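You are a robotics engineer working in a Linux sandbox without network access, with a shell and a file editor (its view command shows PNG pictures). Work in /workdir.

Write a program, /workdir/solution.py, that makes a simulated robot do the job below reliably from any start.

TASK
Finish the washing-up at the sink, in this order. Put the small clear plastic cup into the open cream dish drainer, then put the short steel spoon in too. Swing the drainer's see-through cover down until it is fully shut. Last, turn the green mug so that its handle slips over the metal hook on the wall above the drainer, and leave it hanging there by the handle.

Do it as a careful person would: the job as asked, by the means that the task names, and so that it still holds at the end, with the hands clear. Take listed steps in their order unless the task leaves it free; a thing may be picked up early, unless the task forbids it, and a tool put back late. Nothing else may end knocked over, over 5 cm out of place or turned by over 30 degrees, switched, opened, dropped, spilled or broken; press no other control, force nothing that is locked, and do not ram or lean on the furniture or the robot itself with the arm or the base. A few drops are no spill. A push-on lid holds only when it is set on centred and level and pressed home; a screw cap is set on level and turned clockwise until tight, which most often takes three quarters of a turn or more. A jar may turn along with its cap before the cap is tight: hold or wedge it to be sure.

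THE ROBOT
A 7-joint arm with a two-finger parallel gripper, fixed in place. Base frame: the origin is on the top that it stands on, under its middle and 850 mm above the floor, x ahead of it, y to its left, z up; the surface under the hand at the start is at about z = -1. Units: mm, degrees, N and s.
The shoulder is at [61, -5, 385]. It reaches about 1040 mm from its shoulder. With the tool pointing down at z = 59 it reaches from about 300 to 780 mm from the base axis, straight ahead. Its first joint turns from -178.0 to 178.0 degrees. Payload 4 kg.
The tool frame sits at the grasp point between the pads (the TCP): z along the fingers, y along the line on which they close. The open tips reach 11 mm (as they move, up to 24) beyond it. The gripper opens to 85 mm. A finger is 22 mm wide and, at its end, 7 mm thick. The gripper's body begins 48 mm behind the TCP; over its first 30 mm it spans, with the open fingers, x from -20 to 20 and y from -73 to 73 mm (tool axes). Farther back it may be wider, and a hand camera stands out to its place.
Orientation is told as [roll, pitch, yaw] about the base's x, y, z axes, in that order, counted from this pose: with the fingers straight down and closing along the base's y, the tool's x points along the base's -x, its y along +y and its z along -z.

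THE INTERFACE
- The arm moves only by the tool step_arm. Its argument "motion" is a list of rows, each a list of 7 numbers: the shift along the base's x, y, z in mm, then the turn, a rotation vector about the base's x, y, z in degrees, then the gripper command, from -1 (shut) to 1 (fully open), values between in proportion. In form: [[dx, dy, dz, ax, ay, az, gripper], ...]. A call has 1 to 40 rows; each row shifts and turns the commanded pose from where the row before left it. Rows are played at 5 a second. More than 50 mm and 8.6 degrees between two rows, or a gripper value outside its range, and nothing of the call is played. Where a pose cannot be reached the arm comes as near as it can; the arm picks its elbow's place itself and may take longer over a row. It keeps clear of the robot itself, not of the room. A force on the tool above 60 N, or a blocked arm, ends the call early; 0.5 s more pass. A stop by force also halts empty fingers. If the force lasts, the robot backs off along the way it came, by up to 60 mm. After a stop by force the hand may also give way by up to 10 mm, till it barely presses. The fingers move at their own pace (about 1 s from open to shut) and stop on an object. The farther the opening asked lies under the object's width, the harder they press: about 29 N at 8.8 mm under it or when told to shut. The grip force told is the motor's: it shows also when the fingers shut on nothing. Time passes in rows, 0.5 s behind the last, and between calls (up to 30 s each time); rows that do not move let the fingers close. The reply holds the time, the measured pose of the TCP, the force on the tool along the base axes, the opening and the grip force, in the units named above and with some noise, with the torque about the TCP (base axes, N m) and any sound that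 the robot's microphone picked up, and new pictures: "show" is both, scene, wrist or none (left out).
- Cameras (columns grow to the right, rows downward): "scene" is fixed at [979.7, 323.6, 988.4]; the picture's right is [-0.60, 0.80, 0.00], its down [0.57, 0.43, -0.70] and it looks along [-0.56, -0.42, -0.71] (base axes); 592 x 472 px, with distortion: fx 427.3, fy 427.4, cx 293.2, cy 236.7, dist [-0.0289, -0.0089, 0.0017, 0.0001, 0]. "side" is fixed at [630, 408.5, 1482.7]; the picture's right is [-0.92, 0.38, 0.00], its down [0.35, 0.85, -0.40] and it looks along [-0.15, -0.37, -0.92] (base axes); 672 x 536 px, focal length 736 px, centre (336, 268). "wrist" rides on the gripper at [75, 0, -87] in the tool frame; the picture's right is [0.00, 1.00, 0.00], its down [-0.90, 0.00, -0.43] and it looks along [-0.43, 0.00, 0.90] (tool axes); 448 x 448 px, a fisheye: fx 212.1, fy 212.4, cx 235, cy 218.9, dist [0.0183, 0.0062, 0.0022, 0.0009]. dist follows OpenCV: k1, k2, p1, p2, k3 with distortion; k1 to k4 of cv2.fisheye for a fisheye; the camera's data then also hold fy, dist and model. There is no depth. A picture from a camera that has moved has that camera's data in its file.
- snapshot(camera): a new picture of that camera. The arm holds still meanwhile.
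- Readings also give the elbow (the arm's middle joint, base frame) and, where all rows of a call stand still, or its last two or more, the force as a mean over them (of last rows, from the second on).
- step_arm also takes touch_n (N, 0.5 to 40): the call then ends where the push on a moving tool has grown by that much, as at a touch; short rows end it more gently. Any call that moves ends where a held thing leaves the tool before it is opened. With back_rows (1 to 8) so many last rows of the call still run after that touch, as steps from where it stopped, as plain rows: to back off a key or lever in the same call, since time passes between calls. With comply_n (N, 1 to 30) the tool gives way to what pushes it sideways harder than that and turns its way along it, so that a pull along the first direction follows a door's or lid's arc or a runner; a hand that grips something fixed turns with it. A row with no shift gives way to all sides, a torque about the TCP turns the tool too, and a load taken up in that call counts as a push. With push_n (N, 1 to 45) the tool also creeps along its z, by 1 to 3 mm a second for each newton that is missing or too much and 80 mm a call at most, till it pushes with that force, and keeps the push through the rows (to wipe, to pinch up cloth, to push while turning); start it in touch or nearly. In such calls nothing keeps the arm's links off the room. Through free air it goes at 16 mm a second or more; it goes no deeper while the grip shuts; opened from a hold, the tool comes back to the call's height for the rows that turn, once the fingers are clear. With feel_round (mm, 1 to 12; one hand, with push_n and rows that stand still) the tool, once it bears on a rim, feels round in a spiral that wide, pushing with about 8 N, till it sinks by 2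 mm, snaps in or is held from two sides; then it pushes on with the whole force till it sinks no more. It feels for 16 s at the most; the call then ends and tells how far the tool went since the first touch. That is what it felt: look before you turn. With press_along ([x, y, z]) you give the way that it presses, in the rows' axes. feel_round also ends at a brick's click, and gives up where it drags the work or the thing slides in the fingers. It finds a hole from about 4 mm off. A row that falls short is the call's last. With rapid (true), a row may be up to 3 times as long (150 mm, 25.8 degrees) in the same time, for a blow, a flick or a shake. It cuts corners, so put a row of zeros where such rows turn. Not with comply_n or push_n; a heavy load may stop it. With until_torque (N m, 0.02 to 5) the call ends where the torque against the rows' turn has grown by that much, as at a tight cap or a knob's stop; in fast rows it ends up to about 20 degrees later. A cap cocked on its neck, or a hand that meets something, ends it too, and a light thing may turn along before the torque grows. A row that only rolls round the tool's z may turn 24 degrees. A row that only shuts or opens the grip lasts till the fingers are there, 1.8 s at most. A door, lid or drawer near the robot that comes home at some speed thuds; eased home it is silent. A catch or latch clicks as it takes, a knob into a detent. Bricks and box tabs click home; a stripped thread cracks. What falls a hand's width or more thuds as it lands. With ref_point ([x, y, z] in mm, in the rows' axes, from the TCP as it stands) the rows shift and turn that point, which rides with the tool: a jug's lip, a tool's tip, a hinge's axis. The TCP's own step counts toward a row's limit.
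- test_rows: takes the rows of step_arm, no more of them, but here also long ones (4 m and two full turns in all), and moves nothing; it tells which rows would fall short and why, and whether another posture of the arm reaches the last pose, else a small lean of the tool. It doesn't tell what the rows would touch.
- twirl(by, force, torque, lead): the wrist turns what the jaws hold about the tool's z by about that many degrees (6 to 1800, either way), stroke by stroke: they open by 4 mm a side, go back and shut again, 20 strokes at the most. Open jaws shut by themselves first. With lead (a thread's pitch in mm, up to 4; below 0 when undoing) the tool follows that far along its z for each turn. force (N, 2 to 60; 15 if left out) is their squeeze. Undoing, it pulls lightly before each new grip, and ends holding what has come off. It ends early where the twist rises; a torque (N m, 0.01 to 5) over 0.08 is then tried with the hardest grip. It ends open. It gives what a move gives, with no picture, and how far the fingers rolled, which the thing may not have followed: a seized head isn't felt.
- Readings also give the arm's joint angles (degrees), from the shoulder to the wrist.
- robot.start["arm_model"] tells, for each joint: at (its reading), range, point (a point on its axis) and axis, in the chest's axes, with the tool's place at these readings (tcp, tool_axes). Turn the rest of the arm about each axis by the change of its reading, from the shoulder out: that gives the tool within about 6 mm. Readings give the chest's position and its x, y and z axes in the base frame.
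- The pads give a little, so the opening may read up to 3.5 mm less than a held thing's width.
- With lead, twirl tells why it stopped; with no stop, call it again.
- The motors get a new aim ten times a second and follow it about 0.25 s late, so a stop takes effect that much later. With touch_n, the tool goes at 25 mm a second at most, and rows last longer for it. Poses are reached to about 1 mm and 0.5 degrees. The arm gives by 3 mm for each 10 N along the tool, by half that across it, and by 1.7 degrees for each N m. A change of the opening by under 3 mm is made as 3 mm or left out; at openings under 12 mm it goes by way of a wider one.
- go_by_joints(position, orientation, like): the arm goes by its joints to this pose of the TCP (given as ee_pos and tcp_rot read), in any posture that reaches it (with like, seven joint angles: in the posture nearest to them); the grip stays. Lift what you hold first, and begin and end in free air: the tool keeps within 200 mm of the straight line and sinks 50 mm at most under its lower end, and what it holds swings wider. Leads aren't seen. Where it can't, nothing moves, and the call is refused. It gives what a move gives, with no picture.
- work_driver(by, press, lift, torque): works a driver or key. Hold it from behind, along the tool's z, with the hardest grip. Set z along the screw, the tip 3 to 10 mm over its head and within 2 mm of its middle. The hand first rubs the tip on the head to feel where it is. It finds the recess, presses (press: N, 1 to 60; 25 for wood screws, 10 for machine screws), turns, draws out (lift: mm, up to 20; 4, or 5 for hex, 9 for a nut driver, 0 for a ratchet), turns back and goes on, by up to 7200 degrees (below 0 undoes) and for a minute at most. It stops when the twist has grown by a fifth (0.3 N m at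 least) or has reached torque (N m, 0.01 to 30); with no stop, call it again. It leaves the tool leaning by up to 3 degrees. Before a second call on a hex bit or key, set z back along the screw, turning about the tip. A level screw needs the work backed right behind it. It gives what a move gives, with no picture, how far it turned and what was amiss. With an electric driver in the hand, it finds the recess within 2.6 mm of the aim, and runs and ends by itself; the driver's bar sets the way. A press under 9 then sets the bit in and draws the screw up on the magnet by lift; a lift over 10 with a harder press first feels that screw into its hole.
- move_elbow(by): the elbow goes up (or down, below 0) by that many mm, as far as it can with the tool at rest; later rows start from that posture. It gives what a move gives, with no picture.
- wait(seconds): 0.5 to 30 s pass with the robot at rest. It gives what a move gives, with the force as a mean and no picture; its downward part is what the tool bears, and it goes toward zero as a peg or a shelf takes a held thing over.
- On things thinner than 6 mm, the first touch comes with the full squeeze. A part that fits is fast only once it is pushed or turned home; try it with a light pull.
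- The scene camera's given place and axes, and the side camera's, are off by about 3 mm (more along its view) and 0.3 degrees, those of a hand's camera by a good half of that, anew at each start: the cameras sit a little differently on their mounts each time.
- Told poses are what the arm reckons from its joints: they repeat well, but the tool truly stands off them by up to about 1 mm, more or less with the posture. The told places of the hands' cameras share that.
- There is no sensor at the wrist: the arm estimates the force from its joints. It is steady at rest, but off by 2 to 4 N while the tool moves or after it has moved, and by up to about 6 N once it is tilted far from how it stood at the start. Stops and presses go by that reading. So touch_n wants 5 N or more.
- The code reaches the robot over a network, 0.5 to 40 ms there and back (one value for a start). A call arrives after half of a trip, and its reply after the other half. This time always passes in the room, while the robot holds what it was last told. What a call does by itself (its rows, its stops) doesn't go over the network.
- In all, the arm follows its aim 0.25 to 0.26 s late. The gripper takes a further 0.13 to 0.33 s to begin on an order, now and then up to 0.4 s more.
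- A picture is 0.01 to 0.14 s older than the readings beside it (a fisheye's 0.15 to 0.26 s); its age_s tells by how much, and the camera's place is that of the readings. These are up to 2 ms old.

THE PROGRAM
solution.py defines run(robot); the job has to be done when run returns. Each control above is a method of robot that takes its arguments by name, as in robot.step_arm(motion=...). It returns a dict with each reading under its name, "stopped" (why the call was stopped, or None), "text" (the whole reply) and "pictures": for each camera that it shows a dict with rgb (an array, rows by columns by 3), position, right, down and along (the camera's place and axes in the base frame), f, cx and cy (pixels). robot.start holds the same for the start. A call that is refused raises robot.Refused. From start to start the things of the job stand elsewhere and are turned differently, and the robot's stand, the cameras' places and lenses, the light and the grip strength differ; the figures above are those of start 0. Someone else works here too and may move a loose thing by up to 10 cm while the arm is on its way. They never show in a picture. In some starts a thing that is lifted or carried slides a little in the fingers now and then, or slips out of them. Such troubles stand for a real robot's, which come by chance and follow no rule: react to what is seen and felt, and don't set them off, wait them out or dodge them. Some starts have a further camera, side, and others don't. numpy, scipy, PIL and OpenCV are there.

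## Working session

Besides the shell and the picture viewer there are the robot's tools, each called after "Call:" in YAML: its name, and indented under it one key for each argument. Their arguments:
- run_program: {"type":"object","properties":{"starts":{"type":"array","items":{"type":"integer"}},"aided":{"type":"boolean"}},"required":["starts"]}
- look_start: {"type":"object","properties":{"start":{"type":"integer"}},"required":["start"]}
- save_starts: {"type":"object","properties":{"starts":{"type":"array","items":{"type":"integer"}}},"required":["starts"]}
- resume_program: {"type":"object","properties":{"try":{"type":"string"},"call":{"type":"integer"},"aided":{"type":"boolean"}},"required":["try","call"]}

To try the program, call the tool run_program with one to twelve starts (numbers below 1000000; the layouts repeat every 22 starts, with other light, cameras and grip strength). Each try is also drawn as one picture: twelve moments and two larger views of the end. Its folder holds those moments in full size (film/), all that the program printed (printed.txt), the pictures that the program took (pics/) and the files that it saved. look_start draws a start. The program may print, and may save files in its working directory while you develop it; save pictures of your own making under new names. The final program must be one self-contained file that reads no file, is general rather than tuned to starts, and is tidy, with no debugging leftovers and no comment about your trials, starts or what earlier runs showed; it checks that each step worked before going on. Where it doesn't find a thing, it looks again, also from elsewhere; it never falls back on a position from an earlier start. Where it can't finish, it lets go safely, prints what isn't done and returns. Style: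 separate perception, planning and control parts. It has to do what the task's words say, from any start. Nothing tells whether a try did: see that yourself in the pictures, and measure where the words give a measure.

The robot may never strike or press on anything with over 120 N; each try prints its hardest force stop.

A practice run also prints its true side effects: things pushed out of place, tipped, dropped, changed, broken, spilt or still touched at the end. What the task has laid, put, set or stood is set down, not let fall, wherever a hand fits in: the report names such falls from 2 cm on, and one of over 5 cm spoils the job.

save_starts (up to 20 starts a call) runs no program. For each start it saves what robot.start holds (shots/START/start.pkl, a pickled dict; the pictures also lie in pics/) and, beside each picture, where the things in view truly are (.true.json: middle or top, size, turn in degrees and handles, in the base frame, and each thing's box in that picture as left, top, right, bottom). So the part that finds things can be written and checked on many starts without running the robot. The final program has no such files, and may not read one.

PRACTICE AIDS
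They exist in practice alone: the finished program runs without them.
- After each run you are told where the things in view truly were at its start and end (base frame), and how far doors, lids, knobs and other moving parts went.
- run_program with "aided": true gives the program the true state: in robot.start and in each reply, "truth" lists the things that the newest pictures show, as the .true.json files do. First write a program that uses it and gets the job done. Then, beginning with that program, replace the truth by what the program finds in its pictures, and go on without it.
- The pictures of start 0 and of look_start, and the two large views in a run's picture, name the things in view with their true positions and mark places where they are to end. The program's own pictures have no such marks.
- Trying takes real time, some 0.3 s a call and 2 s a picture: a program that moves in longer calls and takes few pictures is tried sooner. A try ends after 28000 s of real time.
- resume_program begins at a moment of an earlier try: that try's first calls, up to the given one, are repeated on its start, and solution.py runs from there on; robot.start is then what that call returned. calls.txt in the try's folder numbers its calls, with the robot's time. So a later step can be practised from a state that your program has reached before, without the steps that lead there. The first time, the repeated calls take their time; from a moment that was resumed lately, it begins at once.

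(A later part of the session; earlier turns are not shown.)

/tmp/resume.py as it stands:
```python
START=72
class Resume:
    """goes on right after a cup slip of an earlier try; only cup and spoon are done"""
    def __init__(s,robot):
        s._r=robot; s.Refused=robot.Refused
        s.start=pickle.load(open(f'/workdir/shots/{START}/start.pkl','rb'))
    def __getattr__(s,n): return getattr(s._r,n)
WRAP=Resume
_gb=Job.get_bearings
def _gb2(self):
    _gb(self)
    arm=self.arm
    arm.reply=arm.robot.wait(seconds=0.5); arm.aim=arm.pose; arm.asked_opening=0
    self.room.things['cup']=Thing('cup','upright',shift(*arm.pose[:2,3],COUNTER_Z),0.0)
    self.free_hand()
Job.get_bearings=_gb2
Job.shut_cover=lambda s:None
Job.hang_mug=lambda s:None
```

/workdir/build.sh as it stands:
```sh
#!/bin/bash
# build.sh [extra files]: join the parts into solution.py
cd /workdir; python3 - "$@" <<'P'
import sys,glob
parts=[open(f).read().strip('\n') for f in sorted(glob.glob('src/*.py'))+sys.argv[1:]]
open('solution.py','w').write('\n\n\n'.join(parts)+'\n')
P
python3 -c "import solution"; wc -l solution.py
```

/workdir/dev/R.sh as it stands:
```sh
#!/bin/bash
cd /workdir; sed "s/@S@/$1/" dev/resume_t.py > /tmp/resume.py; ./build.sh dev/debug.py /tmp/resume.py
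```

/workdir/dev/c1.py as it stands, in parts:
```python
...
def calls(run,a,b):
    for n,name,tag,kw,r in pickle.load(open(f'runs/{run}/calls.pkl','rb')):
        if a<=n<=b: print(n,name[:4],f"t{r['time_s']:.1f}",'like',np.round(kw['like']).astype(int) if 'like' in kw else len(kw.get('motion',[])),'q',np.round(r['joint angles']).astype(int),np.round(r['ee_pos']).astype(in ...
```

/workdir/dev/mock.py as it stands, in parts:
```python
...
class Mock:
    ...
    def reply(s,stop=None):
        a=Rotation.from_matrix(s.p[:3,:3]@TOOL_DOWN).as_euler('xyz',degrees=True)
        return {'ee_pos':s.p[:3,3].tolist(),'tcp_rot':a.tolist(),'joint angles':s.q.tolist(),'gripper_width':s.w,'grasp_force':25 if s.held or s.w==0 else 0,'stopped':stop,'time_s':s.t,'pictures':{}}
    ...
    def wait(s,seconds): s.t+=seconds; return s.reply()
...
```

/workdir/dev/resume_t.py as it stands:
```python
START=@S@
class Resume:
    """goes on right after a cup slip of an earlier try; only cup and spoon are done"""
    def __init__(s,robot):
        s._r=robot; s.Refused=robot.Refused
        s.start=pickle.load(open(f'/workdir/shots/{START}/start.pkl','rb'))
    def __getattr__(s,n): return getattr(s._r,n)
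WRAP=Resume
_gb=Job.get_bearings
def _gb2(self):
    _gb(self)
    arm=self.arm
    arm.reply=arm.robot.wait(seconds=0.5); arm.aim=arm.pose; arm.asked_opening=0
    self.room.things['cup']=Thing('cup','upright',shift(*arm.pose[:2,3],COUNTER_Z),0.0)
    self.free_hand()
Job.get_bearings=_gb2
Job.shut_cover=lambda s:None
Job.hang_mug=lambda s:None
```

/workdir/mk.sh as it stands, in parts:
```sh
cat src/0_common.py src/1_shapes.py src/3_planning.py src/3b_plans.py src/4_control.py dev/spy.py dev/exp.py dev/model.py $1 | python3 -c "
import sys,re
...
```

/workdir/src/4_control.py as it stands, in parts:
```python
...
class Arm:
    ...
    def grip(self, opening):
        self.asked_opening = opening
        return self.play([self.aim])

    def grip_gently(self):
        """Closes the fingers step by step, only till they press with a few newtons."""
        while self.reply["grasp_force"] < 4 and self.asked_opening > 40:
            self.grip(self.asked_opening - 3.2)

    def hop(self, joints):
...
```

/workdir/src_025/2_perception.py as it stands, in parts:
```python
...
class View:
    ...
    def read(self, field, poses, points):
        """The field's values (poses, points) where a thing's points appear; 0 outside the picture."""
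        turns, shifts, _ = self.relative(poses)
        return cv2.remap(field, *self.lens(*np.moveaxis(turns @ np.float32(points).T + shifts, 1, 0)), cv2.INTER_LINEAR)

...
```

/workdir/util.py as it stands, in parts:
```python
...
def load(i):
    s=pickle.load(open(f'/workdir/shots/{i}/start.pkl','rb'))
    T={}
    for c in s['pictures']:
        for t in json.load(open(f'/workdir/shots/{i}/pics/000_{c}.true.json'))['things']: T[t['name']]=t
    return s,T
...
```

View /workdir/runs/030_start66/film.png

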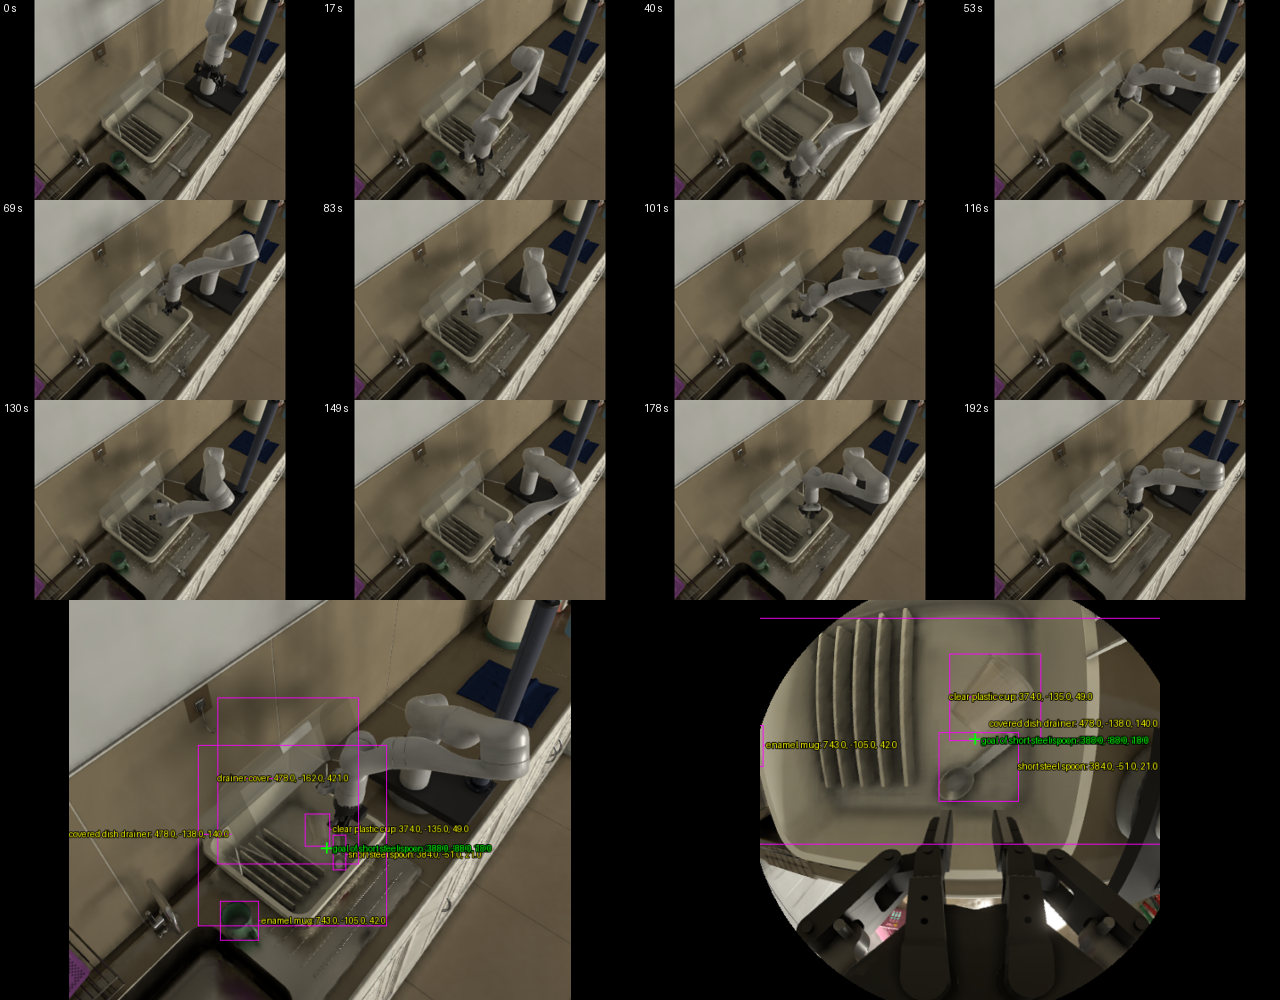

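```bash
cd /workdir; cat > /tmp/g.py <<'E'
import pickle,sys
d,a,b=sys.argv[1],int(sys.argv[2]),int(sys.argv[3])
for n,name,tag,kw,r in pickle.load(open(f'runs/{d}/calls.pkl','rb')):
    if a<=n<=b: print(n,name,tag,round((kw['motion'][-1][-1]+1)*42.5,1) if 'motion' in kw else '',r['gripper_width'],r['grasp_force'],r['ee_pos'],r['wrist_force'],(r['stopped'] or '')[:50])
E
python3 /tmp/g.py 030_start66 14 47
```

```text
14 step_arm put_in:cup.take 80.0 80.4 0.2 [400.4, -161.2, 85.3] [2.6, 0.4, 2.2] 
15 step_arm put_in:cup.take 80.0 80.4 0.0 [382.5, -180.6, 48.5] [2.1, 2.0, 1.8] 
16 step_arm put_in:cup.take 76.8 77.5 0.1 [382.5, -180.6, 48.5] [2.1, 2.0, 1.8] 
17 step_arm put_in:cup.take 73.6 73.3 0.0 [382.5, -180.6, 48.5] [2.0, 1.9, 1.9] 
18 step_arm put_in:cup.take 70.4 70.4 0.0 [382.5, -180.6, 48.5] [2.1, 1.8, 1.9] 
19 step_arm put_in:cup.take 67.2 67.2 0.1 [382.5, -180.6, 48.5] [2.0, 2.0, 1.9] 
20 step_arm put_in:cup.take 64.0 64.4 0.1 [382.5, -180.6, 48.5] [2.1, 2.0, 1.9] 
21 step_arm put_in:cup.take 60.8 58.5 26.1 [382.6, -180.3, 49.5] [1.7, 2.8, 5.7] 
22 step_arm put_in:cup.lift 60.8 63.2 0.0 [382.2, -180.3, 63.8] [2.7, 0.1, 2.3] stopped in row 1: the held thing left the tool; th
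23 step_arm free_hand 60.8 60.0 0.0 [413.5, -146.4, 129.6] [2.0, 0.9, 1.8] 
24 go_by_joints put_in:cup.take.locate.look_round.look_from  60.0 0.1 [449.1, -61.4, 175.6] [1.1, 1.0, 1.9] 
25 wait put_in:cup.take.locate.look_round.look_from  60.0 0.2 [449.1, -61.5, 175.2] [1.4, 1.0, 1.8] 
27 step_arm put_in:cup.take 80.0 80.1 0.0 [449.0, -61.5, 175.3] [1.3, 0.9, 1.7] 
28 go_by_joints put_in:cup.take  80.1 0.0 [410.7, -147.3, 109.4] [1.5, 1.2, 1.2] 
29 wait put_in:cup.take  80.1 0.1 [410.8, -147.1, 109.6] [1.4, 1.2, 1.1] 
31 step_arm put_in:cup.take 80.0 80.1 0.0 [400.4, -162.4, 85.0] [3.1, 0.3, 1.7] 
32 step_arm put_in:cup.take 80.0 80.1 0.1 [383.5, -180.4, 48.3] [2.2, 0.0, 1.9] 
33 step_arm put_in:cup.take 76.8 76.8 0.1 [383.5, -180.5, 48.2] [2.4, 0.0, 1.9] 
34 step_arm put_in:cup.take 73.6 74.0 0.1 [383.5, -180.4, 48.2] [2.4, 0.0, 1.9] 
35 step_arm put_in:cup.take 70.4 70.7 0.1 [383.5, -180.4, 48.2] [2.4, 0.1, 1.8] 
36 step_arm put_in:cup.take 67.2 68.0 0.0 [383.6, -180.4, 48.2] [2.5, -0.1, 1.9] 
37 step_arm put_in:cup.take 64.0 63.6 0.1 [383.6, -180.4, 48.1] [2.4, -0.1, 2.0] 
38 step_arm put_in:cup.take 60.8 61.2 0.8 [383.6, -180.3, 48.2] [2.3, 0.1, 2.3] 
39 step_arm put_in:cup.take 57.6 60.0 8.4 [383.7, -180.2, 48.7] [2.2, 0.2, 3.3] 
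40 step_arm put_in:cup.lift 57.6 60.0 8.9 [383.1, -180.6, 63.6] [2.5, 0.2, 1.4] 
41 step_arm put_in:cup 57.6 60.0 8.6 [380.1, -127.3, 63.5] [3.7, 0.3, 1.7] 
42 go_by_joints put_in:cup  60.0 8.8 [382.2, -134.4, 66.3] [2.6, 1.1, 1.8] 
43 go_by_joints put_in:cup  60.0 8.4 [379.7, -128.6, 63.9] [2.4, -0.2, 2.6] 
44 step_arm put_in:cup 57.6 60.0 8.7 [379.9, -128.5, 60.5] [1.8, 1.0, 2.1] 
45 step_arm put_in:cup.set_down 57.6 60.0 8.6 [380.5, -129.2, 48.3] [2.4, 0.7, 2.2] stopped in row 6: the force on the tool changed by
46 step_arm put_in:cup.set_down 80.0 80.1 0.1 [379.5, -128.4, 48.4] [2.8, 1.0, 2.3] 
47 step_arm put_in:cup 80.0 80.1 0.0 [408.0, -95.8, 110.4] [2.2, 0.6, 1.4] 
```

Call:
resume_program:
  try: "025_start72"
  call: 14

```text
start 72: the program ran to its end; ended at 175 s after 58 calls; force stops 0; side effects: none; picture: runs/031_start72/film.png
truly, at the start (base frame, mm): clear plastic cup middle [426.0, 592.0, 44.0], turned 87.0 degrees; dish drainer top [337.0, 212.0, 18.0], turned -45.0 degrees; short steel spoon middle [302.0, 504.0, 7.0], turned 45.0 degrees; drainer cover middle [453.0, 223.0, 421.0], turned to 112.0 degrees (shut 0.0, open 112.0); enamel mug middle [598.0, 435.0, 42.0], turned -45.0 degrees; drainer wall hook top [614.0, 164.0, 486.0], turned -135.0 degrees
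truly, at the end (base frame, mm): clear plastic cup middle [365.0, 186.0, 49.0], turned -136.0 degrees; dish drainer top [337.0, 212.0, 18.0], turned -45.0 degrees; short steel spoon middle [309.0, 265.0, 21.0], turned -79.0 degrees; drainer cover middle [453.0, 223.0, 421.0], turned to 112.0 degrees (shut 0.0, open 112.0); enamel mug middle [598.0, 435.0, 42.0], turned -45.0 degrees; drainer wall hook top [614.0, 164.0, 486.0], turned -135.0 degrees; covered dish drainer middle [436.0, 240.0, 140.0], turned -45.0 degrees
truly, parts that move: drainer cover turns from 0 (shut) to 112 (open) degrees: 112 at the start, 112 to 112 on the way, 112 at the end
Done: cup and spoon are in the drainer, its cover is shut and the mug hangs on the hook.
end t 175.1 drainer [458.4 217.8   0. ] 45.6
```

```bash
cd /workdir; cut -c1-200 runs/031_start72/debug.txt | sed -n 8,60p; python3 /tmp/g.py 031_start72 12 32; dev/R.sh 73
```

```text
     find_thing cup upright 0.54 [242.8 290.4   3. ] yaw -1 (0.3s)
# 7 t62 pic 0 put_in:cup.take.locate.look_round.look_from w19.9
     find_thing mug None (0.0s)
     find_thing cup lying 0.45 [-65.7 151.1  18. ] yaw 154 (2.0s)
     choose_with_sequel n4 score 414 pen 54 q [ 77  62  73 125 -82  75  59] grip [-5.5  1.5 15.9] [ 1.  -0.3 -0.2] goal [-88.  40.] -86 seq 265 (13.8s)
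# 16 t100 pic 1 put_in:cup.take w80.1
     track_thing lying 0.54 [-67.2 149.   18. ] yaw 154 (0.0s)
# 18 t103 step put_in:cup.take D [-41.6 135.3  49.2] F [-0.9, 0.6, 0.7] w 80.1 0.0 free
     choose n3 score 265 pen 0 q [ 74  58  58 112 -50  59 148] (0.0s)
# 29 t121 step put_in:cup D [-89.4  70.1  61. ] F [-0.7, -0.4, 2.0] w 55.7 3.8 free
# 30 t123 step put_in:cup.set_down D [-89.1  69.8  46.5] F [-0.2, -0.2, 0.2] w 55.2 2.8 ['stopped in row 7: the held thing left the tool; the commanded pose is now the me']
# 34 t127 pic 2 put_in:cup w80.1
     track_thing lying 0.66 [-86.4  39.6  18. ] yaw -87 (0.0s)
# 38 t134 pic 3 put_in:spoon.take.locate.look_round.look_from w80.1
     find_thing mug None (0.2s)
     find_thing spoon upright 0.39 [ 94.6 312.2   3. ] yaw 89 (1.1s)
     choose_with_sequel n7 score 487 pen 16 q [ 89  59  47  83 -46  59 103] grip [ 2.  0. 24.] [ 0.  0. -1.] goal [-72. 140.] -35 seq 242 (1.6s)
# 43 t143 pic 4 put_in:spoon.take w26.9
     track_thing upright 0.50 [ 94.6 311.    3. ] yaw 89 (0.0s)
# 45 t147 step put_in:spoon.take D [ 94.4 312.7  36.8] F [0.1, 0.5, 1.6] w 26.9 0.0 free
# 46 t148 step put_in:spoon.take D [ 94.5 313.1  26.4] F [0.1, 0.4, 1.7] w 26.9 0.4 touched
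     choose n3 score 244 pen 0 q [ 93  49  74 122 -58  58  24] (0.0s)
# 50 t163 step put_in:spoon D [-70.3 138.4  54.1] F [-1.0, 0.0, 1.4] w 14.8 35.6 free
# 51 t165 step put_in:spoon.set_down D [-70.5 138.5  42.9] F [0.1, -0.4, 1.7] w 14.8 36.3 touched
# 55 t169 pic 5 put_in:spoon w26.9
     track_thing upright 0.58 [-71.2 139.   18. ] yaw -35 (0.0s)
# 58 t175 pic 6 put_back.review.look_from w26.9
     track_thing lying 0.52 [-86.3  38.8  18. ] yaw -88 (0.0s)
     track_thing upright 0.49 [-70.4 138.9  18. ] yaw -34 (0.0s)
Done: cup and spoon are in the drainer, its cover is shut and the mug hangs on the hook.
end t 175.1 drainer [458.4 217.8   0. ] 45.6
12 go_by_joints put_in:cup.take  80.1 0.1 [232.4, 335.3, 187.7] [0.3, 0.7, -0.2] 
13 go_by_joints put_in:cup.take  80.1 0.0 [288.7, 321.8, 165.5] [-1.2, 0.7, 0.9] 
14 go_by_joints put_in:cup.take  80.1 0.1 [339.9, 266.7, 122.5] [-0.3, -0.8, -0.3] 
15 wait put_in:cup.take  80.1 0.0 [339.4, 267.1, 122.8] [-0.4, -0.7, -0.3] 
17 step_arm put_in:cup.take 80.0 80.1 0.0 [337.6, 271.4, 93.6] [-1.3, 0.9, 0.8] 
18 step_arm put_in:cup.take 80.0 80.1 0.0 [332.7, 282.8, 49.2] [-0.9, 0.6, 0.7] 
19 step_arm put_in:cup.take 76.8 77.3 0.0 [333.6, 282.4, 50.0] [-0.9, 0.3, 0.9] 
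20 step_arm put_in:cup.take 73.6 73.9 0.0 [333.6, 282.4, 50.0] [-1.0, 0.3, 0.8] 
21 step_arm put_in:cup.take 70.4 71.1 0.1 [333.6, 282.4, 49.9] [-0.9, 0.4, 1.0] 
22 step_arm put_in:cup.take 67.2 67.2 0.1 [333.6, 282.4, 49.9] [-1.0, 0.3, 0.9] 
23 step_arm put_in:cup.take 64.0 64.1 0.1 [333.6, 282.4, 49.9] [-0.8, 0.3, 0.8] 
24 step_arm put_in:cup.take 60.8 61.3 0.0 [333.6, 282.4, 49.8] [-1.1, 0.3, 0.9] 
25 step_arm put_in:cup.take 57.6 58.0 0.0 [333.6, 282.4, 49.8] [-1.0, 0.4, 0.8] 
26 step_arm put_in:cup.take 54.4 55.7 4.6 [333.6, 282.3, 50.0] [-1.3, 0.0, 1.7] 
27 step_arm put_in:cup.lift 54.4 55.7 4.2 [333.2, 282.8, 104.7] [0.0, -0.1, 0.2] 
28 step_arm put_in:cup 54.4 55.7 4.2 [345.8, 203.8, 104.9] [0.2, -0.1, -0.2] 
29 step_arm put_in:cup 54.4 55.7 3.8 [345.8, 203.0, 61.0] [-0.7, -0.4, 2.0] 
30 step_arm put_in:cup.set_down 54.4 55.2 2.8 [346.2, 203.0, 46.5] [-0.2, -0.2, 0.2] stopped in row 7: the held thing left the tool; th
31 step_arm put_in:cup.set_down 80.0 80.1 0.1 [346.2, 203.0, 46.5] [-0.3, -0.3, 0.4] 
32 step_arm put_in:cup 80.0 80.1 0.1 [359.3, 217.9, 119.5] [0.2, 0.4, 0.1] 
1936 solution.py
```

Call:
resume_program:
  try: "025_start73"
  call: 17

```text
start 73: the program ran to its end; ended at 165 s after 57 calls; force stops 0; side effects: none; picture: runs/032_start73/film.png
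truly, at the start (base frame, mm): clear plastic cup middle [453.0, 490.0, 44.0], turned 60.0 degrees; dish drainer top [407.0, 141.0, 18.0], turned -45.0 degrees; short steel spoon middle [373.0, 434.0, 7.0], turned 45.0 degrees; drainer cover middle [524.0, 152.0, 421.0], turned to 112.0 degrees (shut 0.0, open 112.0); enamel mug middle [647.0, 406.0, 42.0], turned -119.0 degrees; drainer wall hook top [684.0, 93.0, 486.0], turned -135.0 degrees
truly, at the end (base frame, mm): clear plastic cup middle [435.0, 119.0, 49.0], turned -1.0 degrees; dish drainer top [407.0, 141.0, 18.0], turned -45.0 degrees; short steel spoon middle [375.0, 195.0, 21.0], turned -80.0 degrees; drainer cover middle [524.0, 152.0, 421.0], turned to 112.0 degrees (shut 0.0, open 112.0); enamel mug middle [647.0, 406.0, 42.0], turned -119.0 degrees; drainer wall hook top [684.0, 93.0, 486.0], turned -135.0 degrees; covered dish drainer middle [506.0, 170.0, 140.0], turned -45.0 degrees
truly, parts that move: drainer cover turns from 0 (shut) to 112 (open) degrees: 112 at the start, 112 to 112 on the way, 112 at the end; kitchen tap lever turns from 0 (shut) to 80 (open) degrees: 0 at the start, 0 to 0 on the way, 0 at the end; torch gas knob turns from 0 (shut) to 90 (open) degrees: 0 at the start, 0 to 0 on the way, 0 at the end
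Done: cup and spoon are in the drainer, its cover is shut and the mug hangs on the hook.
end t 164.8 drainer [526.1 147.7   0. ] 44.6
```

```bash
cd /workdir; cut -c1-200 runs/032_start73/debug.txt | sed -n 9,24p; python3 /tmp/g.py 032_start73 14 32; dev/R.sh 75
```

```text
# 7 t64 pic 0 put_in:cup.take.locate.look_round.look_from w19.9
     drainer [526.  146.7   0. ] 44.7 moved [2.5 1.2 0. ] 0.1
     find_thing mug None (0.0s)
     find_thing cup lying 0.45 [-96.1  15.3  18. ] yaw -147 (1.9s)
     choose_with_sequel n4 score 557 pen 25 q [ 79  63  66 115 132 -41  87] grip [-5.5 -1.5 28.9] [0.9 0.3 0.2] goal [-88.  40.] -147 seq 305 (1.9s)
# 12 t80 pic 1 put_in:cup.take w80.8
     track_thing lying 0.73 [-95.1  14.   18. ] yaw -148 (0.0s)
# 14 t84 step put_in:cup.take D [-82.1  24.1  51.6] F [-0.2, 0.5, 0.7] w 80.8 0.1 free
     choose n3 score 301 pen 0 q [ 74  66  56 115 128 -33  87] (0.0s)
# 24 t95 step put_in:cup D [-74.9  49.8  63.8] F [-1.3, 2.5, 1.6] w 59.5 5.7 free
# 25 t97 step put_in:cup.set_down D [-74.9  50.3  51.1] F [-2.0, 0.9, 0.5] w 59.1 5.4 touched
# 29 t101 pic 2 put_in:cup w80.1
     track_thing lying 0.76 [-89.   41.3  18. ] yaw -148 (0.1s)
# 34 t108 pic 3 put_in:spoon.take.locate.look_round.look_from w80.1
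     find_thing mug None (0.0s)
     find_thing spoon upright 0.40 [ 92.9 312.    3. ] yaw 90 (1.1s)
14 step_arm put_in:cup.take 80.0 80.8 0.1 [450.7, 106.2, 51.6] [-0.2, 0.5, 0.7] 
15 step_arm put_in:cup.take 76.8 77.7 0.0 [450.7, 106.2, 51.6] [-0.2, 0.6, 0.8] 
16 step_arm put_in:cup.take 73.6 73.5 0.1 [450.7, 106.2, 51.6] [-0.2, 0.8, 1.0] 
17 step_arm put_in:cup.take 70.4 70.3 0.2 [450.7, 106.2, 51.5] [-0.2, 0.5, 0.8] 
18 step_arm put_in:cup.take 67.2 67.5 0.1 [450.7, 106.2, 51.5] [-0.2, 0.4, 1.0] 
19 step_arm put_in:cup.take 64.0 64.4 0.0 [450.7, 106.2, 51.5] [-0.3, 0.7, 1.1] 
20 step_arm put_in:cup.take 60.8 60.9 0.6 [450.7, 106.2, 51.4] [0.0, 0.9, 0.9] 
21 step_arm put_in:cup.take 57.6 59.5 6.1 [450.6, 106.2, 51.7] [-0.6, 0.9, 1.9] 
22 step_arm put_in:cup.lift 57.6 59.5 5.4 [450.5, 105.7, 66.9] [-0.8, -0.1, 0.2] 
23 step_arm put_in:cup 57.6 59.5 6.3 [437.2, 129.6, 66.9] [-0.8, 2.1, 0.4] 
24 step_arm put_in:cup 57.6 59.5 5.7 [437.8, 129.5, 63.8] [-1.3, 2.5, 1.6] 
25 step_arm put_in:cup.set_down 57.6 59.1 5.4 [437.4, 129.8, 51.1] [-2.0, 0.9, 0.5] stopped in row 7: the force on the tool changed by
26 step_arm put_in:cup.set_down 80.0 80.1 0.1 [437.4, 129.8, 51.1] [-1.8, 1.0, 0.9] 
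27 step_arm put_in:cup 80.0 80.1 0.0 [423.9, 158.5, 119.3] [-2.4, -0.2, 0.6] 
28 wait put_in:cup  80.1 0.1 [424.3, 158.4, 119.3] [-2.0, -1.0, 0.2] 
30 go_by_joints put_in:spoon.take.locate.look_round.look_from  80.1 0.1 [457.7, 252.1, 169.3] [-0.2, 1.5, -0.2] 
31 go_by_joints put_in:spoon.take.locate.look_round.look_from  80.1 0.3 [435.9, 355.6, 183.4] [0.0, -0.5, 0.1] 
32 go_by_joints put_in:spoon.take.locate.look_round.look_from  80.1 0.0 [341.4, 451.6, 184.0] [-0.9, -0.6, 1.4] 
1936 solution.py
```

Call:
resume_program:
  try: "025_start75"
  call: 16

```text
start 75: the program ran to its end; ended at 168 s after 56 calls; force stops 0; side effects: none; picture: runs/033_start75/film.png
truly, at the start (base frame, mm): clear plastic cup middle [373.0, 516.0, 44.0], turned 123.0 degrees; dish drainer top [337.0, 141.0, 18.0], turned -45.0 degrees; short steel spoon middle [302.0, 434.0, 7.0], turned 45.0 degrees; drainer cover middle [453.0, 152.0, 421.0], turned to 112.0 degrees (shut 0.0, open 112.0); enamel mug middle [580.0, 397.0, 42.0], turned -35.0 degrees; drainer wall hook top [614.0, 93.0, 486.0], turned -135.0 degrees; covered dish drainer middle [436.0, 170.0, 140.0], turned -45.0 degrees
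truly, at the end (base frame, mm): clear plastic cup middle [366.0, 116.0, 49.0], turned -34.0 degrees; dish drainer top [337.0, 141.0, 18.0], turned -45.0 degrees; short steel spoon middle [318.0, 184.0, 21.0], turned -5.0 degrees; drainer cover middle [453.0, 152.0, 421.0], turned to 112.0 degrees (shut 0.0, open 112.0); enamel mug middle [580.0, 397.0, 42.0], turned -35.0 degrees; drainer wall hook top [614.0, 93.0, 486.0], turned -135.0 degrees; covered dish drainer middle [436.0, 170.0, 140.0], turned -45.0 degrees
truly, parts that move: drainer cover turns from 0 (shut) to 112 (open) degrees: 112 at the start, 112 to 112 on the way, 112 at the end
Done: cup and spoon are in the drainer, its cover is shut and the mug hangs on the hook.
end t 168.1 drainer [455.7 148.1   0. ] 45.0
```

```bash
cd /workdir; cut -c1-200 runs/033_start75/debug.txt | sed -n 9,24p; python3 /tmp/g.py 033_start75 14 30; dev/R.sh 63
```

```text
# 8 t73 pic 0 put_in:cup.take.locate.look_round.look_from w20.1
     drainer [455.3 147.9   0. ] 44.8 moved [1.2 0.7 0. ] 0.2
     find_thing mug None (0.0s)
     find_thing cup lying 0.55 [-53.7 -48.1  18. ] yaw -134 (2.0s)
     choose_with_sequel n4 score 460 pen 46 q [ 52  45   5 136 102  33 -60] grip [-8.1 -4.7 28.2] [0.9 0.5 0.2] goal [-88.  40.] -164 seq 287 (1.4s)
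# 13 t88 pic 1 put_in:cup.take w79.9
     track_thing lying 0.72 [-54.7 -43.9  18. ] yaw -135 (0.0s)
# 15 t91 step put_in:cup.take D [-45.2 -27.3  54.6] F [0.1, -0.6, 0.0] w 79.9 0.1 free
     choose n3 score 288 pen 0 q [ 50  54  -3 120  60  41 -50] (0.0s)
# 25 t103 step put_in:cup D [-71.9  49.5  67. ] F [0.7, -0.4, -0.3] w 59.8 4.9 free
# 26 t105 step put_in:cup.set_down D [-71.9  49.3  54.1] F [-1.3, -0.8, -1.7] w 59.5 4.1 touched
# 30 t109 pic 2 put_in:cup w80.2
     track_thing lying 0.65 [-89.5  40.8  18. ] yaw -165 (0.1s)
# 34 t115 pic 3 put_in:spoon.take.locate.look_round.look_from w80.2
     find_thing mug None (0.2s)
     find_thing spoon upright 0.33 [ 92.7 311.5   3. ] yaw 90 (1.6s)
14 step_arm put_in:cup.take 80.0 79.9 0.1 [420.7, 111.6, 90.8] [-0.3, -1.0, 0.0] 
15 step_arm put_in:cup.take 80.0 79.9 0.1 [442.5, 96.7, 54.6] [0.1, -0.6, 0.0] 
16 step_arm put_in:cup.take 76.8 77.2 0.1 [442.3, 96.6, 54.6] [0.1, -0.7, 0.0] 
17 step_arm put_in:cup.take 73.6 74.1 0.0 [442.3, 96.6, 54.5] [0.1, -0.7, -0.1] 
18 step_arm put_in:cup.take 70.4 70.0 0.0 [442.3, 96.6, 54.8] [-0.4, -0.3, -0.3] 
19 step_arm put_in:cup.take 67.2 67.3 0.1 [442.3, 96.6, 54.8] [-0.4, -0.2, -0.3] 
20 step_arm put_in:cup.take 64.0 63.9 0.0 [442.3, 96.6, 54.8] [-0.3, -0.2, -0.4] 
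21 step_arm put_in:cup.take 60.8 61.2 0.2 [442.3, 96.6, 54.8] [-0.3, -0.3, -0.4] 
22 step_arm put_in:cup.take 57.6 59.8 4.8 [442.3, 96.6, 54.9] [-0.6, -0.3, 0.2] 
23 step_arm put_in:cup.lift 57.6 59.8 4.4 [441.7, 96.3, 69.9] [-0.4, -1.4, -2.4] 
24 step_arm put_in:cup 57.6 59.8 4.5 [368.6, 132.2, 70.1] [0.8, -0.7, -1.3] 
25 step_arm put_in:cup 57.6 59.8 4.9 [369.4, 132.3, 67.0] [0.7, -0.4, -0.3] 
26 step_arm put_in:cup.set_down 57.6 59.5 4.1 [369.6, 132.2, 54.1] [-1.3, -0.8, -1.7] stopped in row 7: the force on the tool changed by
27 step_arm put_in:cup.set_down 80.0 80.2 0.0 [369.6, 132.2, 54.1] [-1.5, -0.9, -1.6] 
28 step_arm put_in:cup 80.0 80.2 0.1 [348.5, 172.0, 115.4] [0.5, -0.7, -1.3] 
29 wait put_in:cup  80.2 0.0 [348.4, 171.7, 115.1] [0.5, -0.6, -1.3] 
1936 solution.py
```

Call:
resume_program:
  try: "023_start63"
  call: 18

```text
start 63: the program ran to its end; ended at 157 s after 37 calls; force stops 0; side effects: none; picture: runs/034_start63/film.png
truly, at the start (base frame, mm): clear plastic cup middle [441.0, 482.0, 44.0], turned 140.0 degrees; dish drainer top [372.0, 106.0, 18.0], turned -45.0 degrees; short steel spoon middle [337.0, 398.0, 7.0], turned 45.0 degrees; drainer cover middle [488.0, 117.0, 421.0], turned to 112.0 degrees (shut 0.0, open 112.0); enamel mug middle [633.0, 329.0, 42.0], turned -45.0 degrees; drainer wall hook top [649.0, 58.0, 486.0], turned -135.0 degrees; covered dish drainer middle [471.0, 134.0, 140.0], turned -45.0 degrees
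truly, at the end (base frame, mm): clear plastic cup middle [314.0, 141.0, 49.0], turned -78.0 degrees; dish drainer top [372.0, 106.0, 18.0], turned -45.0 degrees; short steel spoon middle [392.0, 68.0, 21.0], turned -5.0 degrees; drainer cover middle [488.0, 117.0, 421.0], turned to 112.0 degrees (shut 0.0, open 112.0); enamel mug middle [633.0, 329.0, 42.0], turned -45.0 degrees; drainer wall hook top [649.0, 58.0, 486.0], turned -135.0 degrees; covered dish drainer middle [471.0, 134.0, 140.0], turned -45.0 degrees
truly, parts that move: drainer cover turns from 0 (shut) to 112 (open) degrees: 112 at the start, 112 to 112 on the way, 112 at the end; kitchen tap lever turns from 0 (shut) to 80 (open) degrees: 0 at the start, 0 to 0 on the way, 0 at the end; torch gas knob turns from 0 (shut) to 90 (open) degrees: 0 at the start, 0 to 0 on the way, 0 at the end
Mishap: no clear way of taking the cup was found
Mishap: no clear way of taking the cup was found
The cup went into the drainer, but may not have been set down properly: no clear way of taking the cup was fou
Done: cup and spoon are in the drainer, its cover is shut and the mug hangs on the hook.
end t 157.2 drainer [492.  114.3   0. ] 45.1
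```

```bash
cd /workdir; python3 - <<'E'
p='src/4_control.py'; s=open(p).read()
old='''        """Closes the fingers step by step, only till they press with a few newtons."""
        while self.reply["grasp_force"] < 4 and self.asked_opening > 40:
            self.grip(self.asked_opening - 3.2)
'''
new='''        """Closes the fingers step by step, only till they keep pressing with a few newtons."""
        while self.reply["grasp_force"] < 4 and self.asked_opening > 40:
            self.grip(self.asked_opening - 3.2)
            self.reply = self.robot.wait(seconds=0.5)
'''
assert s.count(old)==1; open(p,'w').write(s.replace(old,new))
E
./build.sh; cat src/2_perception.py
```

```text
1845 solution.py
# ======================================================================================
# Perception
# ======================================================================================

class View:
    """A picture with its camera, and the fields of edges and colours that things are told by."""

    def __init__(self, picture, balls=()):
        self.eye = np.array(picture["position"], float)
        self.axes = np.array([picture[name] for name in ("right", "down", "along")], float)
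        self.focal = np.float32([picture["f"], picture.get("fy", picture["f"])])
        self.middle = np.float32([picture["cx"], picture["cy"]])
        self.dist = np.float32(picture["dist"] if picture.get("dist") is not None else np.zeros(5))
        self.fisheye = picture.get("model") == "fisheye"
        self.drainer = None                     # the drainer's frame as this picture shows it, once that is known
        rgb = picture["rgb"].astype(np.float32)
        self.clear = self.clear_pixels(rgb.shape[:2], balls)
        self.colour = cv2.GaussianBlur(rgb, (0, 0), 0.8)
        self.light = np.log(self.colour.mean(2) + 8)
        self.green = np.clip((self.green_excess(self.colour + 8) - 0.14) / 0.12, 0, 1) * self.clear
        self.pink = np.dstack([self.green_excess(cv2.GaussianBlur(rgb, (0, 0), 1.8) + 2) / -0.018, self.clear])
        sharp = self.edge_field()
        self.edges = [cv2.GaussianBlur(np.dstack([sharp, self.clear]), (0, 0), blur) for blur in (0.8, 2.2)]

    def clear_pixels(self, size, balls):
        """1 where the picture shows the room, 0 on the robot and outside the lens's circle."""
        clear = np.ones(size, np.float32)
        if self.fisheye:
            rows, columns = np.indices(size)
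            clear *= np.hypot(columns - size[1] / 2, rows - size[0] / 2) < 0.52 * size[0]
        for *centre, radius in balls:
            ray = centre - self.eye
            length = np.linalg.norm(ray)
            if length > 1.2 * radius and ray @ self.axes[2] > 0.2 * length:
                circle = heading(np.arange(0, 360, 22.5)) * radius / np.sqrt(1 - (radius / length) ** 2)
                corners = self.pixels(apply(frame(centre, ray, self.axes[0]), circle))
                cv2.fillConvexPoly(clear, np.round(corners).astype(np.int32), 0)
        return clear

    def green_excess(self, colour):
        """How much greener than the picture as a whole each pixel is, whatever the warmth of the light on it."""
        excess = np.log(colour) @ np.float32([-0.75, 1, -0.25])
        return excess - np.median(excess[::4, ::4][self.clear[::4, ::4] > 0])

    def edge_field(self):
        """Direction of the edge at each pixel as a doubled angle; near unit length where it stands out of the grain."""
        root = np.sqrt(self.colour + 4)
        red, green, blue = cv2.split(root)
        channels = cv2.merge([(red + green + blue) / 3, 0.5 * (red - green), 0.35 * (green - blue)])
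        dx, dy = cv2.Scharr(channels, -1, 1, 0), cv2.Scharr(channels, -1, 0, 1)
        xx, yy, xy = (cv2.GaussianBlur((a * b).sum(2), (0, 0), 0.8) for a, b in ((dx, dx), (dy, dy), (dx, dy)))
        grain = np.percentile((xx + yy)[::3, ::3][self.clear[::3, ::3] > 0], 25)
        shading = sum((cv2.GaussianBlur(slope, (0, 0), 3) ** 2).sum(2) for slope in (dx, dy))
        return np.dstack([yy - xx, -2 * xy]) * (self.clear / (xx + yy + 2 * shading + 0.8 * grain))[..., None]

    def pixels(self, points):
        """Column and row of each point."""
        return np.stack(self.lens(*np.moveaxis((points - self.eye) @ self.axes.T, -1, 0)), -1)

    def lens(self, x, y, z):
        """Column and row of points given in the camera's own axes."""
        k = self.dist
        if self.fisheye:
            spread = np.sqrt(x * x + y * y + 1e-9)
            angle = np.arctan2(spread, z)
            square = angle * angle
            scale = angle * (1 + square * (k[0] + square * (k[1] + square * (k[2] + square * k[3])))) / spread
            a, b = x * scale, y * scale
        else:
            depth = np.maximum(z, 1)
            a, b = np.clip(x / depth, -1.2, 1.2), np.clip(y / depth, -1.2, 1.2)
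            square = a * a + b * b
            scale = 1 + square * (k[0] + square * (k[1] + square * k[4])) + 2 * (k[2] * b + k[3] * a)
            a, b = a * scale + k[3] * square, b * scale + k[2] * square
        return self.focal[0] * a + self.middle[0], self.focal[1] * b + self.middle[1]

    def relative(self, poses):
        """Turns and shifts from the poses' frames into the camera's, and the camera's place in those frames."""
        offsets = poses[:, :3, 3] - self.eye
        eyes = -np.einsum("mij,mi->mj", poses[:, :3, :3], offsets)
        return np.float32(self.axes @ poses[:, :3, :3]), np.float32(offsets @ self.axes.T)[..., None], np.float32(eyes)

    def read(self, field, poses, points):
        """The field's values (poses, points) where a thing's points appear; 0 outside the picture."""
        turns, shifts, _ = self.relative(poses)
        return cv2.remap(field, *self.lens(*np.moveaxis(turns @ np.float32(points).T + shifts, 1, 0)), cv2.INTER_LINEAR)

    def probe(self, poses, outline, blurred=False):
        """For an outline's points at each pose: their weights, their weighted directions and the edge field there."""
        turns, shifts, eyes = self.relative(poses)
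        points, tangents, weights = outline(eyes)
        points = turns @ np.swapaxes(points, -1, -2) + shifts
        ahead = points + turns @ np.swapaxes(tangents, -1, -2)
        (column, row), (next_column, next_row) = (self.lens(*np.moveaxis(p, 1, 0)) for p in (points, ahead))
        dx, dy = next_column - column, next_row - row
        share = weights / (dx * dx + dy * dy + 1e-6)
        field = cv2.remap(self.edges[blurred], column, row, cv2.INTER_LINEAR)
        return weights, share * (dx * dx - dy * dy), share * 2 * dx * dy, field

    def support(self, poses, outline, blurred=False):
        """How well the picture's edges run along an outline at each of the poses, from -1 to 1."""
        weights, cosines, sines, field = self.probe(poses, outline, blurred)
        total = weights.sum(-1)
        agreement = (cosines * field[..., 0] + sines * field[..., 1]).sum(-1)
        mean = (weights[..., None] * field).sum(-2)
        streaks = (cosines.sum(-1) * mean[:, 0] + sines.sum(-1) * mean[:, 1]) / total
        return (agreement - 0.5 * streaks) / np.maximum(mean[:, 2], 0.7 * total)

    def patchiness(self, pose, outline):
        """How much the support differs between the stretches of an outline: chance matches rest on a few of them."""
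        weights, cosines, sines, field = self.probe(pose[None], outline)
        stretch = np.arange(weights.size) * 12 // weights.size
        parts = cosines * field[..., 0] + sines * field[..., 1], weights * field[..., 2], weights
        agreement, clear, total = (np.bincount(stretch, part.ravel()) for part in parts)
        return np.sqrt(np.cov(agreement / np.maximum(clear, total / 2 + 1e-6), aweights=total, bias=True))


# An outline is a function of the camera's places (m, 3) in the thing's frame that gives
# points (m, k, 3), their tangents (m, k, 3) and their weights (m, k); m may be left out.

def ring(radius, height, count, weight=1.0):
    angles = np.arange(count) * 360 / count
    return radius * heading(angles) + height * Z, heading(angles + 90), np.full(count, weight)


def stroke(corners, step, weight=1.0):
    """Evenly spread points along a line through these corners."""
    corners = np.array(corners, float)
    run = np.r_[0, np.cumsum(np.linalg.norm(np.diff(corners, axis=0), axis=1))]
    marks = np.linspace(0, run[-1], max(1, round(run[-1] / step)) + 1)
    ends = np.stack([np.interp(marks, run, axis) for axis in corners.T], -1)
    return (ends[1:] + ends[:-1]) / 2, unit(np.diff(ends, axis=0)), np.full(len(ends) - 1, weight)


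def rectangle(middle, first, second):
    return [middle + a * first / 2 + b * second / 2 for a, b in ((1, 1), (-1, 1), (-1, -1), (1, -1), (1, 1))]


def rim_line(inset):
    half, back, front, radius = TUB_RIM
    centres = [(half - radius, front - radius), (radius - half, front - radius),
               (radius - half, back + radius), (half - radius, back + radius)]
    line = [(*centre, TUB_RIM_Z) + (radius - inset) * heading(90 * quarter + angle)
            for quarter, centre in enumerate(centres) for angle in range(0, 91, 15)]
    return line + line[:1]


def flanks(eyes, foot, top, height, weight, count=6):
    """The two lines along which a cone is seen edge-on."""
    aside = np.hypot(eyes[:, 0], eyes[:, 1]) + 1e-6
    graze = (foot + (top - foot) * eyes[:, 2] / height) / aside
    sides = heading(bearing(eyes.T)[:, None] + np.outer(np.degrees(np.arccos(np.clip(graze, -1, 1))), np.float32([1, -1])))
    runs = np.repeat((top - foot) * sides + np.float32(height * Z), count, 1)
    parts = np.tile(np.linspace(0.2, 0.8, count, dtype=np.float32), 2)[:, None]
    slant = np.minimum(1.5 * aside / np.hypot(aside, eyes[:, 2] - height / 2), 1)
    weights = np.repeat((weight * slant * (np.abs(graze) < 0.95))[:, None], 2 * count, 1)
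    return np.repeat(foot * sides, count, 1) + parts * runs, runs / height, weights


def tube(eyes, line, radius):
    """The two edges of a round rod along a line."""
    middle, along, weights = line
    across = np.cross(along, unit(eyes[:, None] - middle))
    slant = np.linalg.norm(across, axis=-1) + 1e-6
    return [(middle + side * across / slant[..., None], along, weights * slant ** 2) for side in (-radius, radius)]


def joined(eyes, *lines):
    points, tangents, weights = zip(*lines)
    return [np.concatenate([np.broadcast_to(np.float32(part), (len(eyes),) + part.shape[-rank:]) for part in parts], 1)
            for parts, rank in ((points, 2), (tangents, 2), (weights, 1))]


def fixed(*lines):
    """The outline of lines that look the same from everywhere."""
    arrays = [np.float32(np.concatenate(parts)) for parts in zip(*lines)]
    return lambda eyes: arrays


def foreshortened(eyes, line):
    """A ring that counts for less the more it is seen edge-on, as its halves then fall together."""
    points, tangents, weights = line
    facing = np.abs(unit(eyes - points.mean(0))[:, 2:])
    return points, tangents, weights * np.clip(0.35 + facing, 0, 1)


def cup_outline(eyes):
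    rings = ring(CUP_TOP_R, CUP_HEIGHT - 1, 36), ring(CUP_FOOT_R, 1, 20, 0.8)
    return joined(eyes, *(foreshortened(eyes, line) for line in rings),
                  flanks(eyes, CUP_FOOT_R, CUP_TOP_R - 1.2, CUP_HEIGHT, 1.0))


def behind_mug(points, eyes):
    """Whether the mug's body hides these points."""
    rays = eyes[:, None] - points
    level = (rays[..., :2] ** 2).sum(-1) + 1e-6
    middle = -(points[..., :2] * rays[..., :2]).sum(-1) / level
    half = np.sqrt(np.maximum(middle ** 2 - ((points[..., :2] ** 2).sum(-1) - MUG_BODY_R ** 2) / level, 0))
    ends = np.sort([(z - points[..., 2]) / (rays[..., 2] + 1e-6) for z in (0, MUG_HEIGHT)], axis=0)
    return np.maximum(np.maximum(middle - half, ends[0]), 0.01) < np.minimum(middle + half, ends[1])


def mug_outline(eyes):
    floor, floor_along, floor_weights = ring(MUG_BODY_R - 2, 5, 24, 0.5)
    rays = eyes[:, None] - floor
    mouth = floor + rays * ((MUG_HEIGHT - 5) / np.maximum(rays[..., 2:], 1))
    foot, foot_along, foot_weights = ring(MUG_BODY_R, 2, 24, 0.5)
    handle, along, weights = stroke(MUG_HANDLE, 6)
    return joined(eyes, ring(MUG_R, MUG_HEIGHT, 40), flanks(eyes, MUG_BODY_R, MUG_BODY_R, MUG_HEIGHT, 0.5),
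                  (floor, floor_along, floor_weights * (np.hypot(mouth[..., 0], mouth[..., 1]) < MUG_R - 4)),
                  (foot, foot_along, foot_weights * ~behind_mug(1.04 * foot, eyes)),
                  *tube(eyes, (handle, along, weights * ~behind_mug(handle, eyes)), 3.5))


def hook_outline(eyes):
    return joined(eyes, *tube(eyes, stroke(HOOK_WIRE, 5), 1.2), stroke(rectangle((0, 2, 561.5), 71 * X, 74.5 * Z), 7),
                  stroke(rectangle((0, 7, 558), 27 * X, 27 * Z), 6))


SPOON_OUTLINE = fixed(stroke([(15, 6, 9), (-63, 7.5, 3), (-63, -7.5, 3), (15, -6, 9)], 5),
                      stroke((41.5, 0, 11) + heading(np.linspace(-160, 160, 25)) * (27.5, 20, 0), 5))
RIM_OUTLINE = fixed(stroke(rim_line(TUB_RIM_WIDTH / 2), 36))
DRAINER_OUTLINE = fixed(stroke(rim_line(0), 18), stroke(rim_line(TUB_RIM_WIDTH), 18),
                        *(stroke([(x, y, RIBS_Z) for y in RIBS_Y], 24, 1.5) for x in RIBS_X))
COVER_OUTLINE = fixed(stroke(rectangle(TAB, TAB_SIZE[0] * X, TAB_SIZE[1] * Y), 6),
                      *(stroke([(x, 0, 140), (x, 0, 240)], 12) for x in (-183, 183)))
TAB_EDGE = fixed(*(stroke([TAB + (x, y, 2.5) for x in (-44, 44)], 8) for y in (10, 14)))
BESIDE_TAB_EDGE = fixed(*(stroke([TAB + (x, y, 2.5) for x in ends], 8) for *ends, y in ((-44, 44, 3), (-100, -56, 12), (56, 100, 12))))


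def nudges(steps):
    """Poses from rows of shifts and rotation vectors."""
    poses = np.tile(np.eye(4), (len(steps), 1, 1))
    poses[:, :3, 3] = steps[:, :3]
    poses[:, :3, :3] = Rotation.from_rotvec(steps[:, 3:], degrees=True).as_matrix()
    return poses


def lattice(xs, ys, zs=(0,), yaws=(0,)):
    """Level poses for all combinations of these values."""
    return nudges(np.stack([a.ravel() for a in np.meshgrid(xs, ys, zs, 0.0, 0.0, yaws)], 1))


def backing(views, outline, blurred=False):
    """A score for poses: the outline's mean support in these views."""
    def score(poses):
        batches = np.array_split(poses, 1 + len(poses) // 4000)
        return np.mean([np.concatenate([view.support(batch, outline, blurred) for batch in batches]) for view in views], 0)
    return score


def peaks(poses, scores, count, apart):
    """The best poses that differ from one another in place or heading."""
    scores, found = scores.copy(), []
    while len(found) < count and np.isfinite(scores).any():
        found.append(poses[scores.argmax()])
        near = np.linalg.norm(poses[:, :3, 3] - found[-1][:3, 3], axis=1) < apart
        scores[near & (poses[:, :3, 0] @ found[-1][:3, 0] > 0.8)] = -np.inf
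    return found


def climb(score, pose, spread, pivot=None, caution=0.0, rounds=7, count=56):
    """The best-scoring pose near this one, and its score.

    spread tells how far it may well be off along and about the pivot's axes; caution prices going that far.
    """
    random = np.random.default_rng(0)
    pivot = pose if pivot is None else pivot
    rest = invert(pivot) @ pose
    mean, scatter = np.zeros(6), np.eye(6)
    for _ in range(rounds):
        steps = (mean + random.normal(size=(count, 6)) @ np.linalg.cholesky(scatter).T) * np.greater(spread, 0)
        worth = score(pivot @ nudges(steps * spread) @ rest) - caution * (steps ** 2).sum(1)
        best = steps[np.argsort(-worth)[:count // 7]]
        mean, scatter = best.mean(0), 0.75 * np.cov(best.T) + 0.25 * scatter + 1e-6 * np.eye(6)
    found = pivot @ nudges(mean[None] * spread) @ rest
    return found[0], float(score(found)[0])


def best_fit(fits):
    return max(fits, key=lambda fit: fit[1], default=(None, -1.0))


def search(views, outline, poses, spread, count=4):
    """The outline's best fit at or near any of these poses, and its score."""
    starts = peaks(poses, backing(views, outline, True)(poses), count, 25)
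    return best_fit(climb(backing(views, outline), start, spread) for start in starts)


def find_drainer(view):
    """The drainer's frame, anywhere within the arm's reach, and its score."""
    middles = lattice(np.arange(-300, 900, 14), np.arange(-800, 800, 14), yaws=range(0, 90, 5))
    middles = middles[np.abs(np.linalg.norm(middles[:, :2, 3], axis=1) - 550) < 300]
    hinge = shift(0, -(TUB_RIM[1] + TUB_RIM[2]) / 2, 0)
    starts = peaks(middles, backing([view], RIM_OUTLINE, True)(middles @ hinge), 4, 40)
    rough = [climb(backing([view], DRAINER_OUTLINE, True), start @ turn(Z, quarter) @ hinge, (8, 8, 0, 0, 0, 2.5), rounds=5)
             for start in starts for quarter in (0, 90, 180, 270)]
    return search([view], DRAINER_OUTLINE, np.array([pose for pose, _ in rough]), (4, 4, 0, 0, 0, 1), 6)


def find_open_cover(view, drainer):
    """The angle at which the cover's tab shows as a bright plate, and its score."""
    angles = np.arange(20, 126, 0.5)
    poses = np.array([drainer @ cover_pose(angle) for angle in angles])
    patches = [((-40, 0, 40), (-5, 5)), ((-66, -62), (-5, 0, 5)), ((62, 66), (-5, 0, 5)),
               ((-40, 0, 40), (-24, -20)), ((-40, 0, 40), (20, 24))]
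    plate, *around = (view.read(view.light, poses, TAB + lattice(*patch)[:, :3, 3]).mean(1) for patch in patches)
    scores = view.support(poses, COVER_OUTLINE) + np.clip(plate - np.max(around, 0), -0.3, 0.3)
    return angles[scores.argmax()], scores.max()


def find_low_cover(view, drainer):
    """The angle of a shut or nearly shut cover whose tab is seen from above, and its score."""
    angles = np.arange(-1, 20, 0.2)
    poses = np.array([drainer @ cover_pose(angle) for angle in angles])
    scores = view.support(poses, TAB_EDGE) - view.support(poses, BESIDE_TAB_EDGE)
    return angles[scores.argmax()], scores.max()


def find_hook(view, drainer):
    """The hook's frame, anywhere on the wall above the drainer, and its score."""
    wall = drainer @ shift(0, -WALL_BEHIND_HINGE, 0)
    return search([view], hook_outline, wall @ lattice(np.arange(-260, 260, 4), 0, np.arange(-120, 120, 4)), (3, 0, 3, 0, 0, 0))


def refine_hook(views, hook):
    """The hook's frame from close views on it, and its score."""
    steps = np.arange(-30, 31, 3)
    return search(views, hook_outline, hook @ lattice(steps, steps, steps), (2, 2, 2, 0, 0, 0))
```

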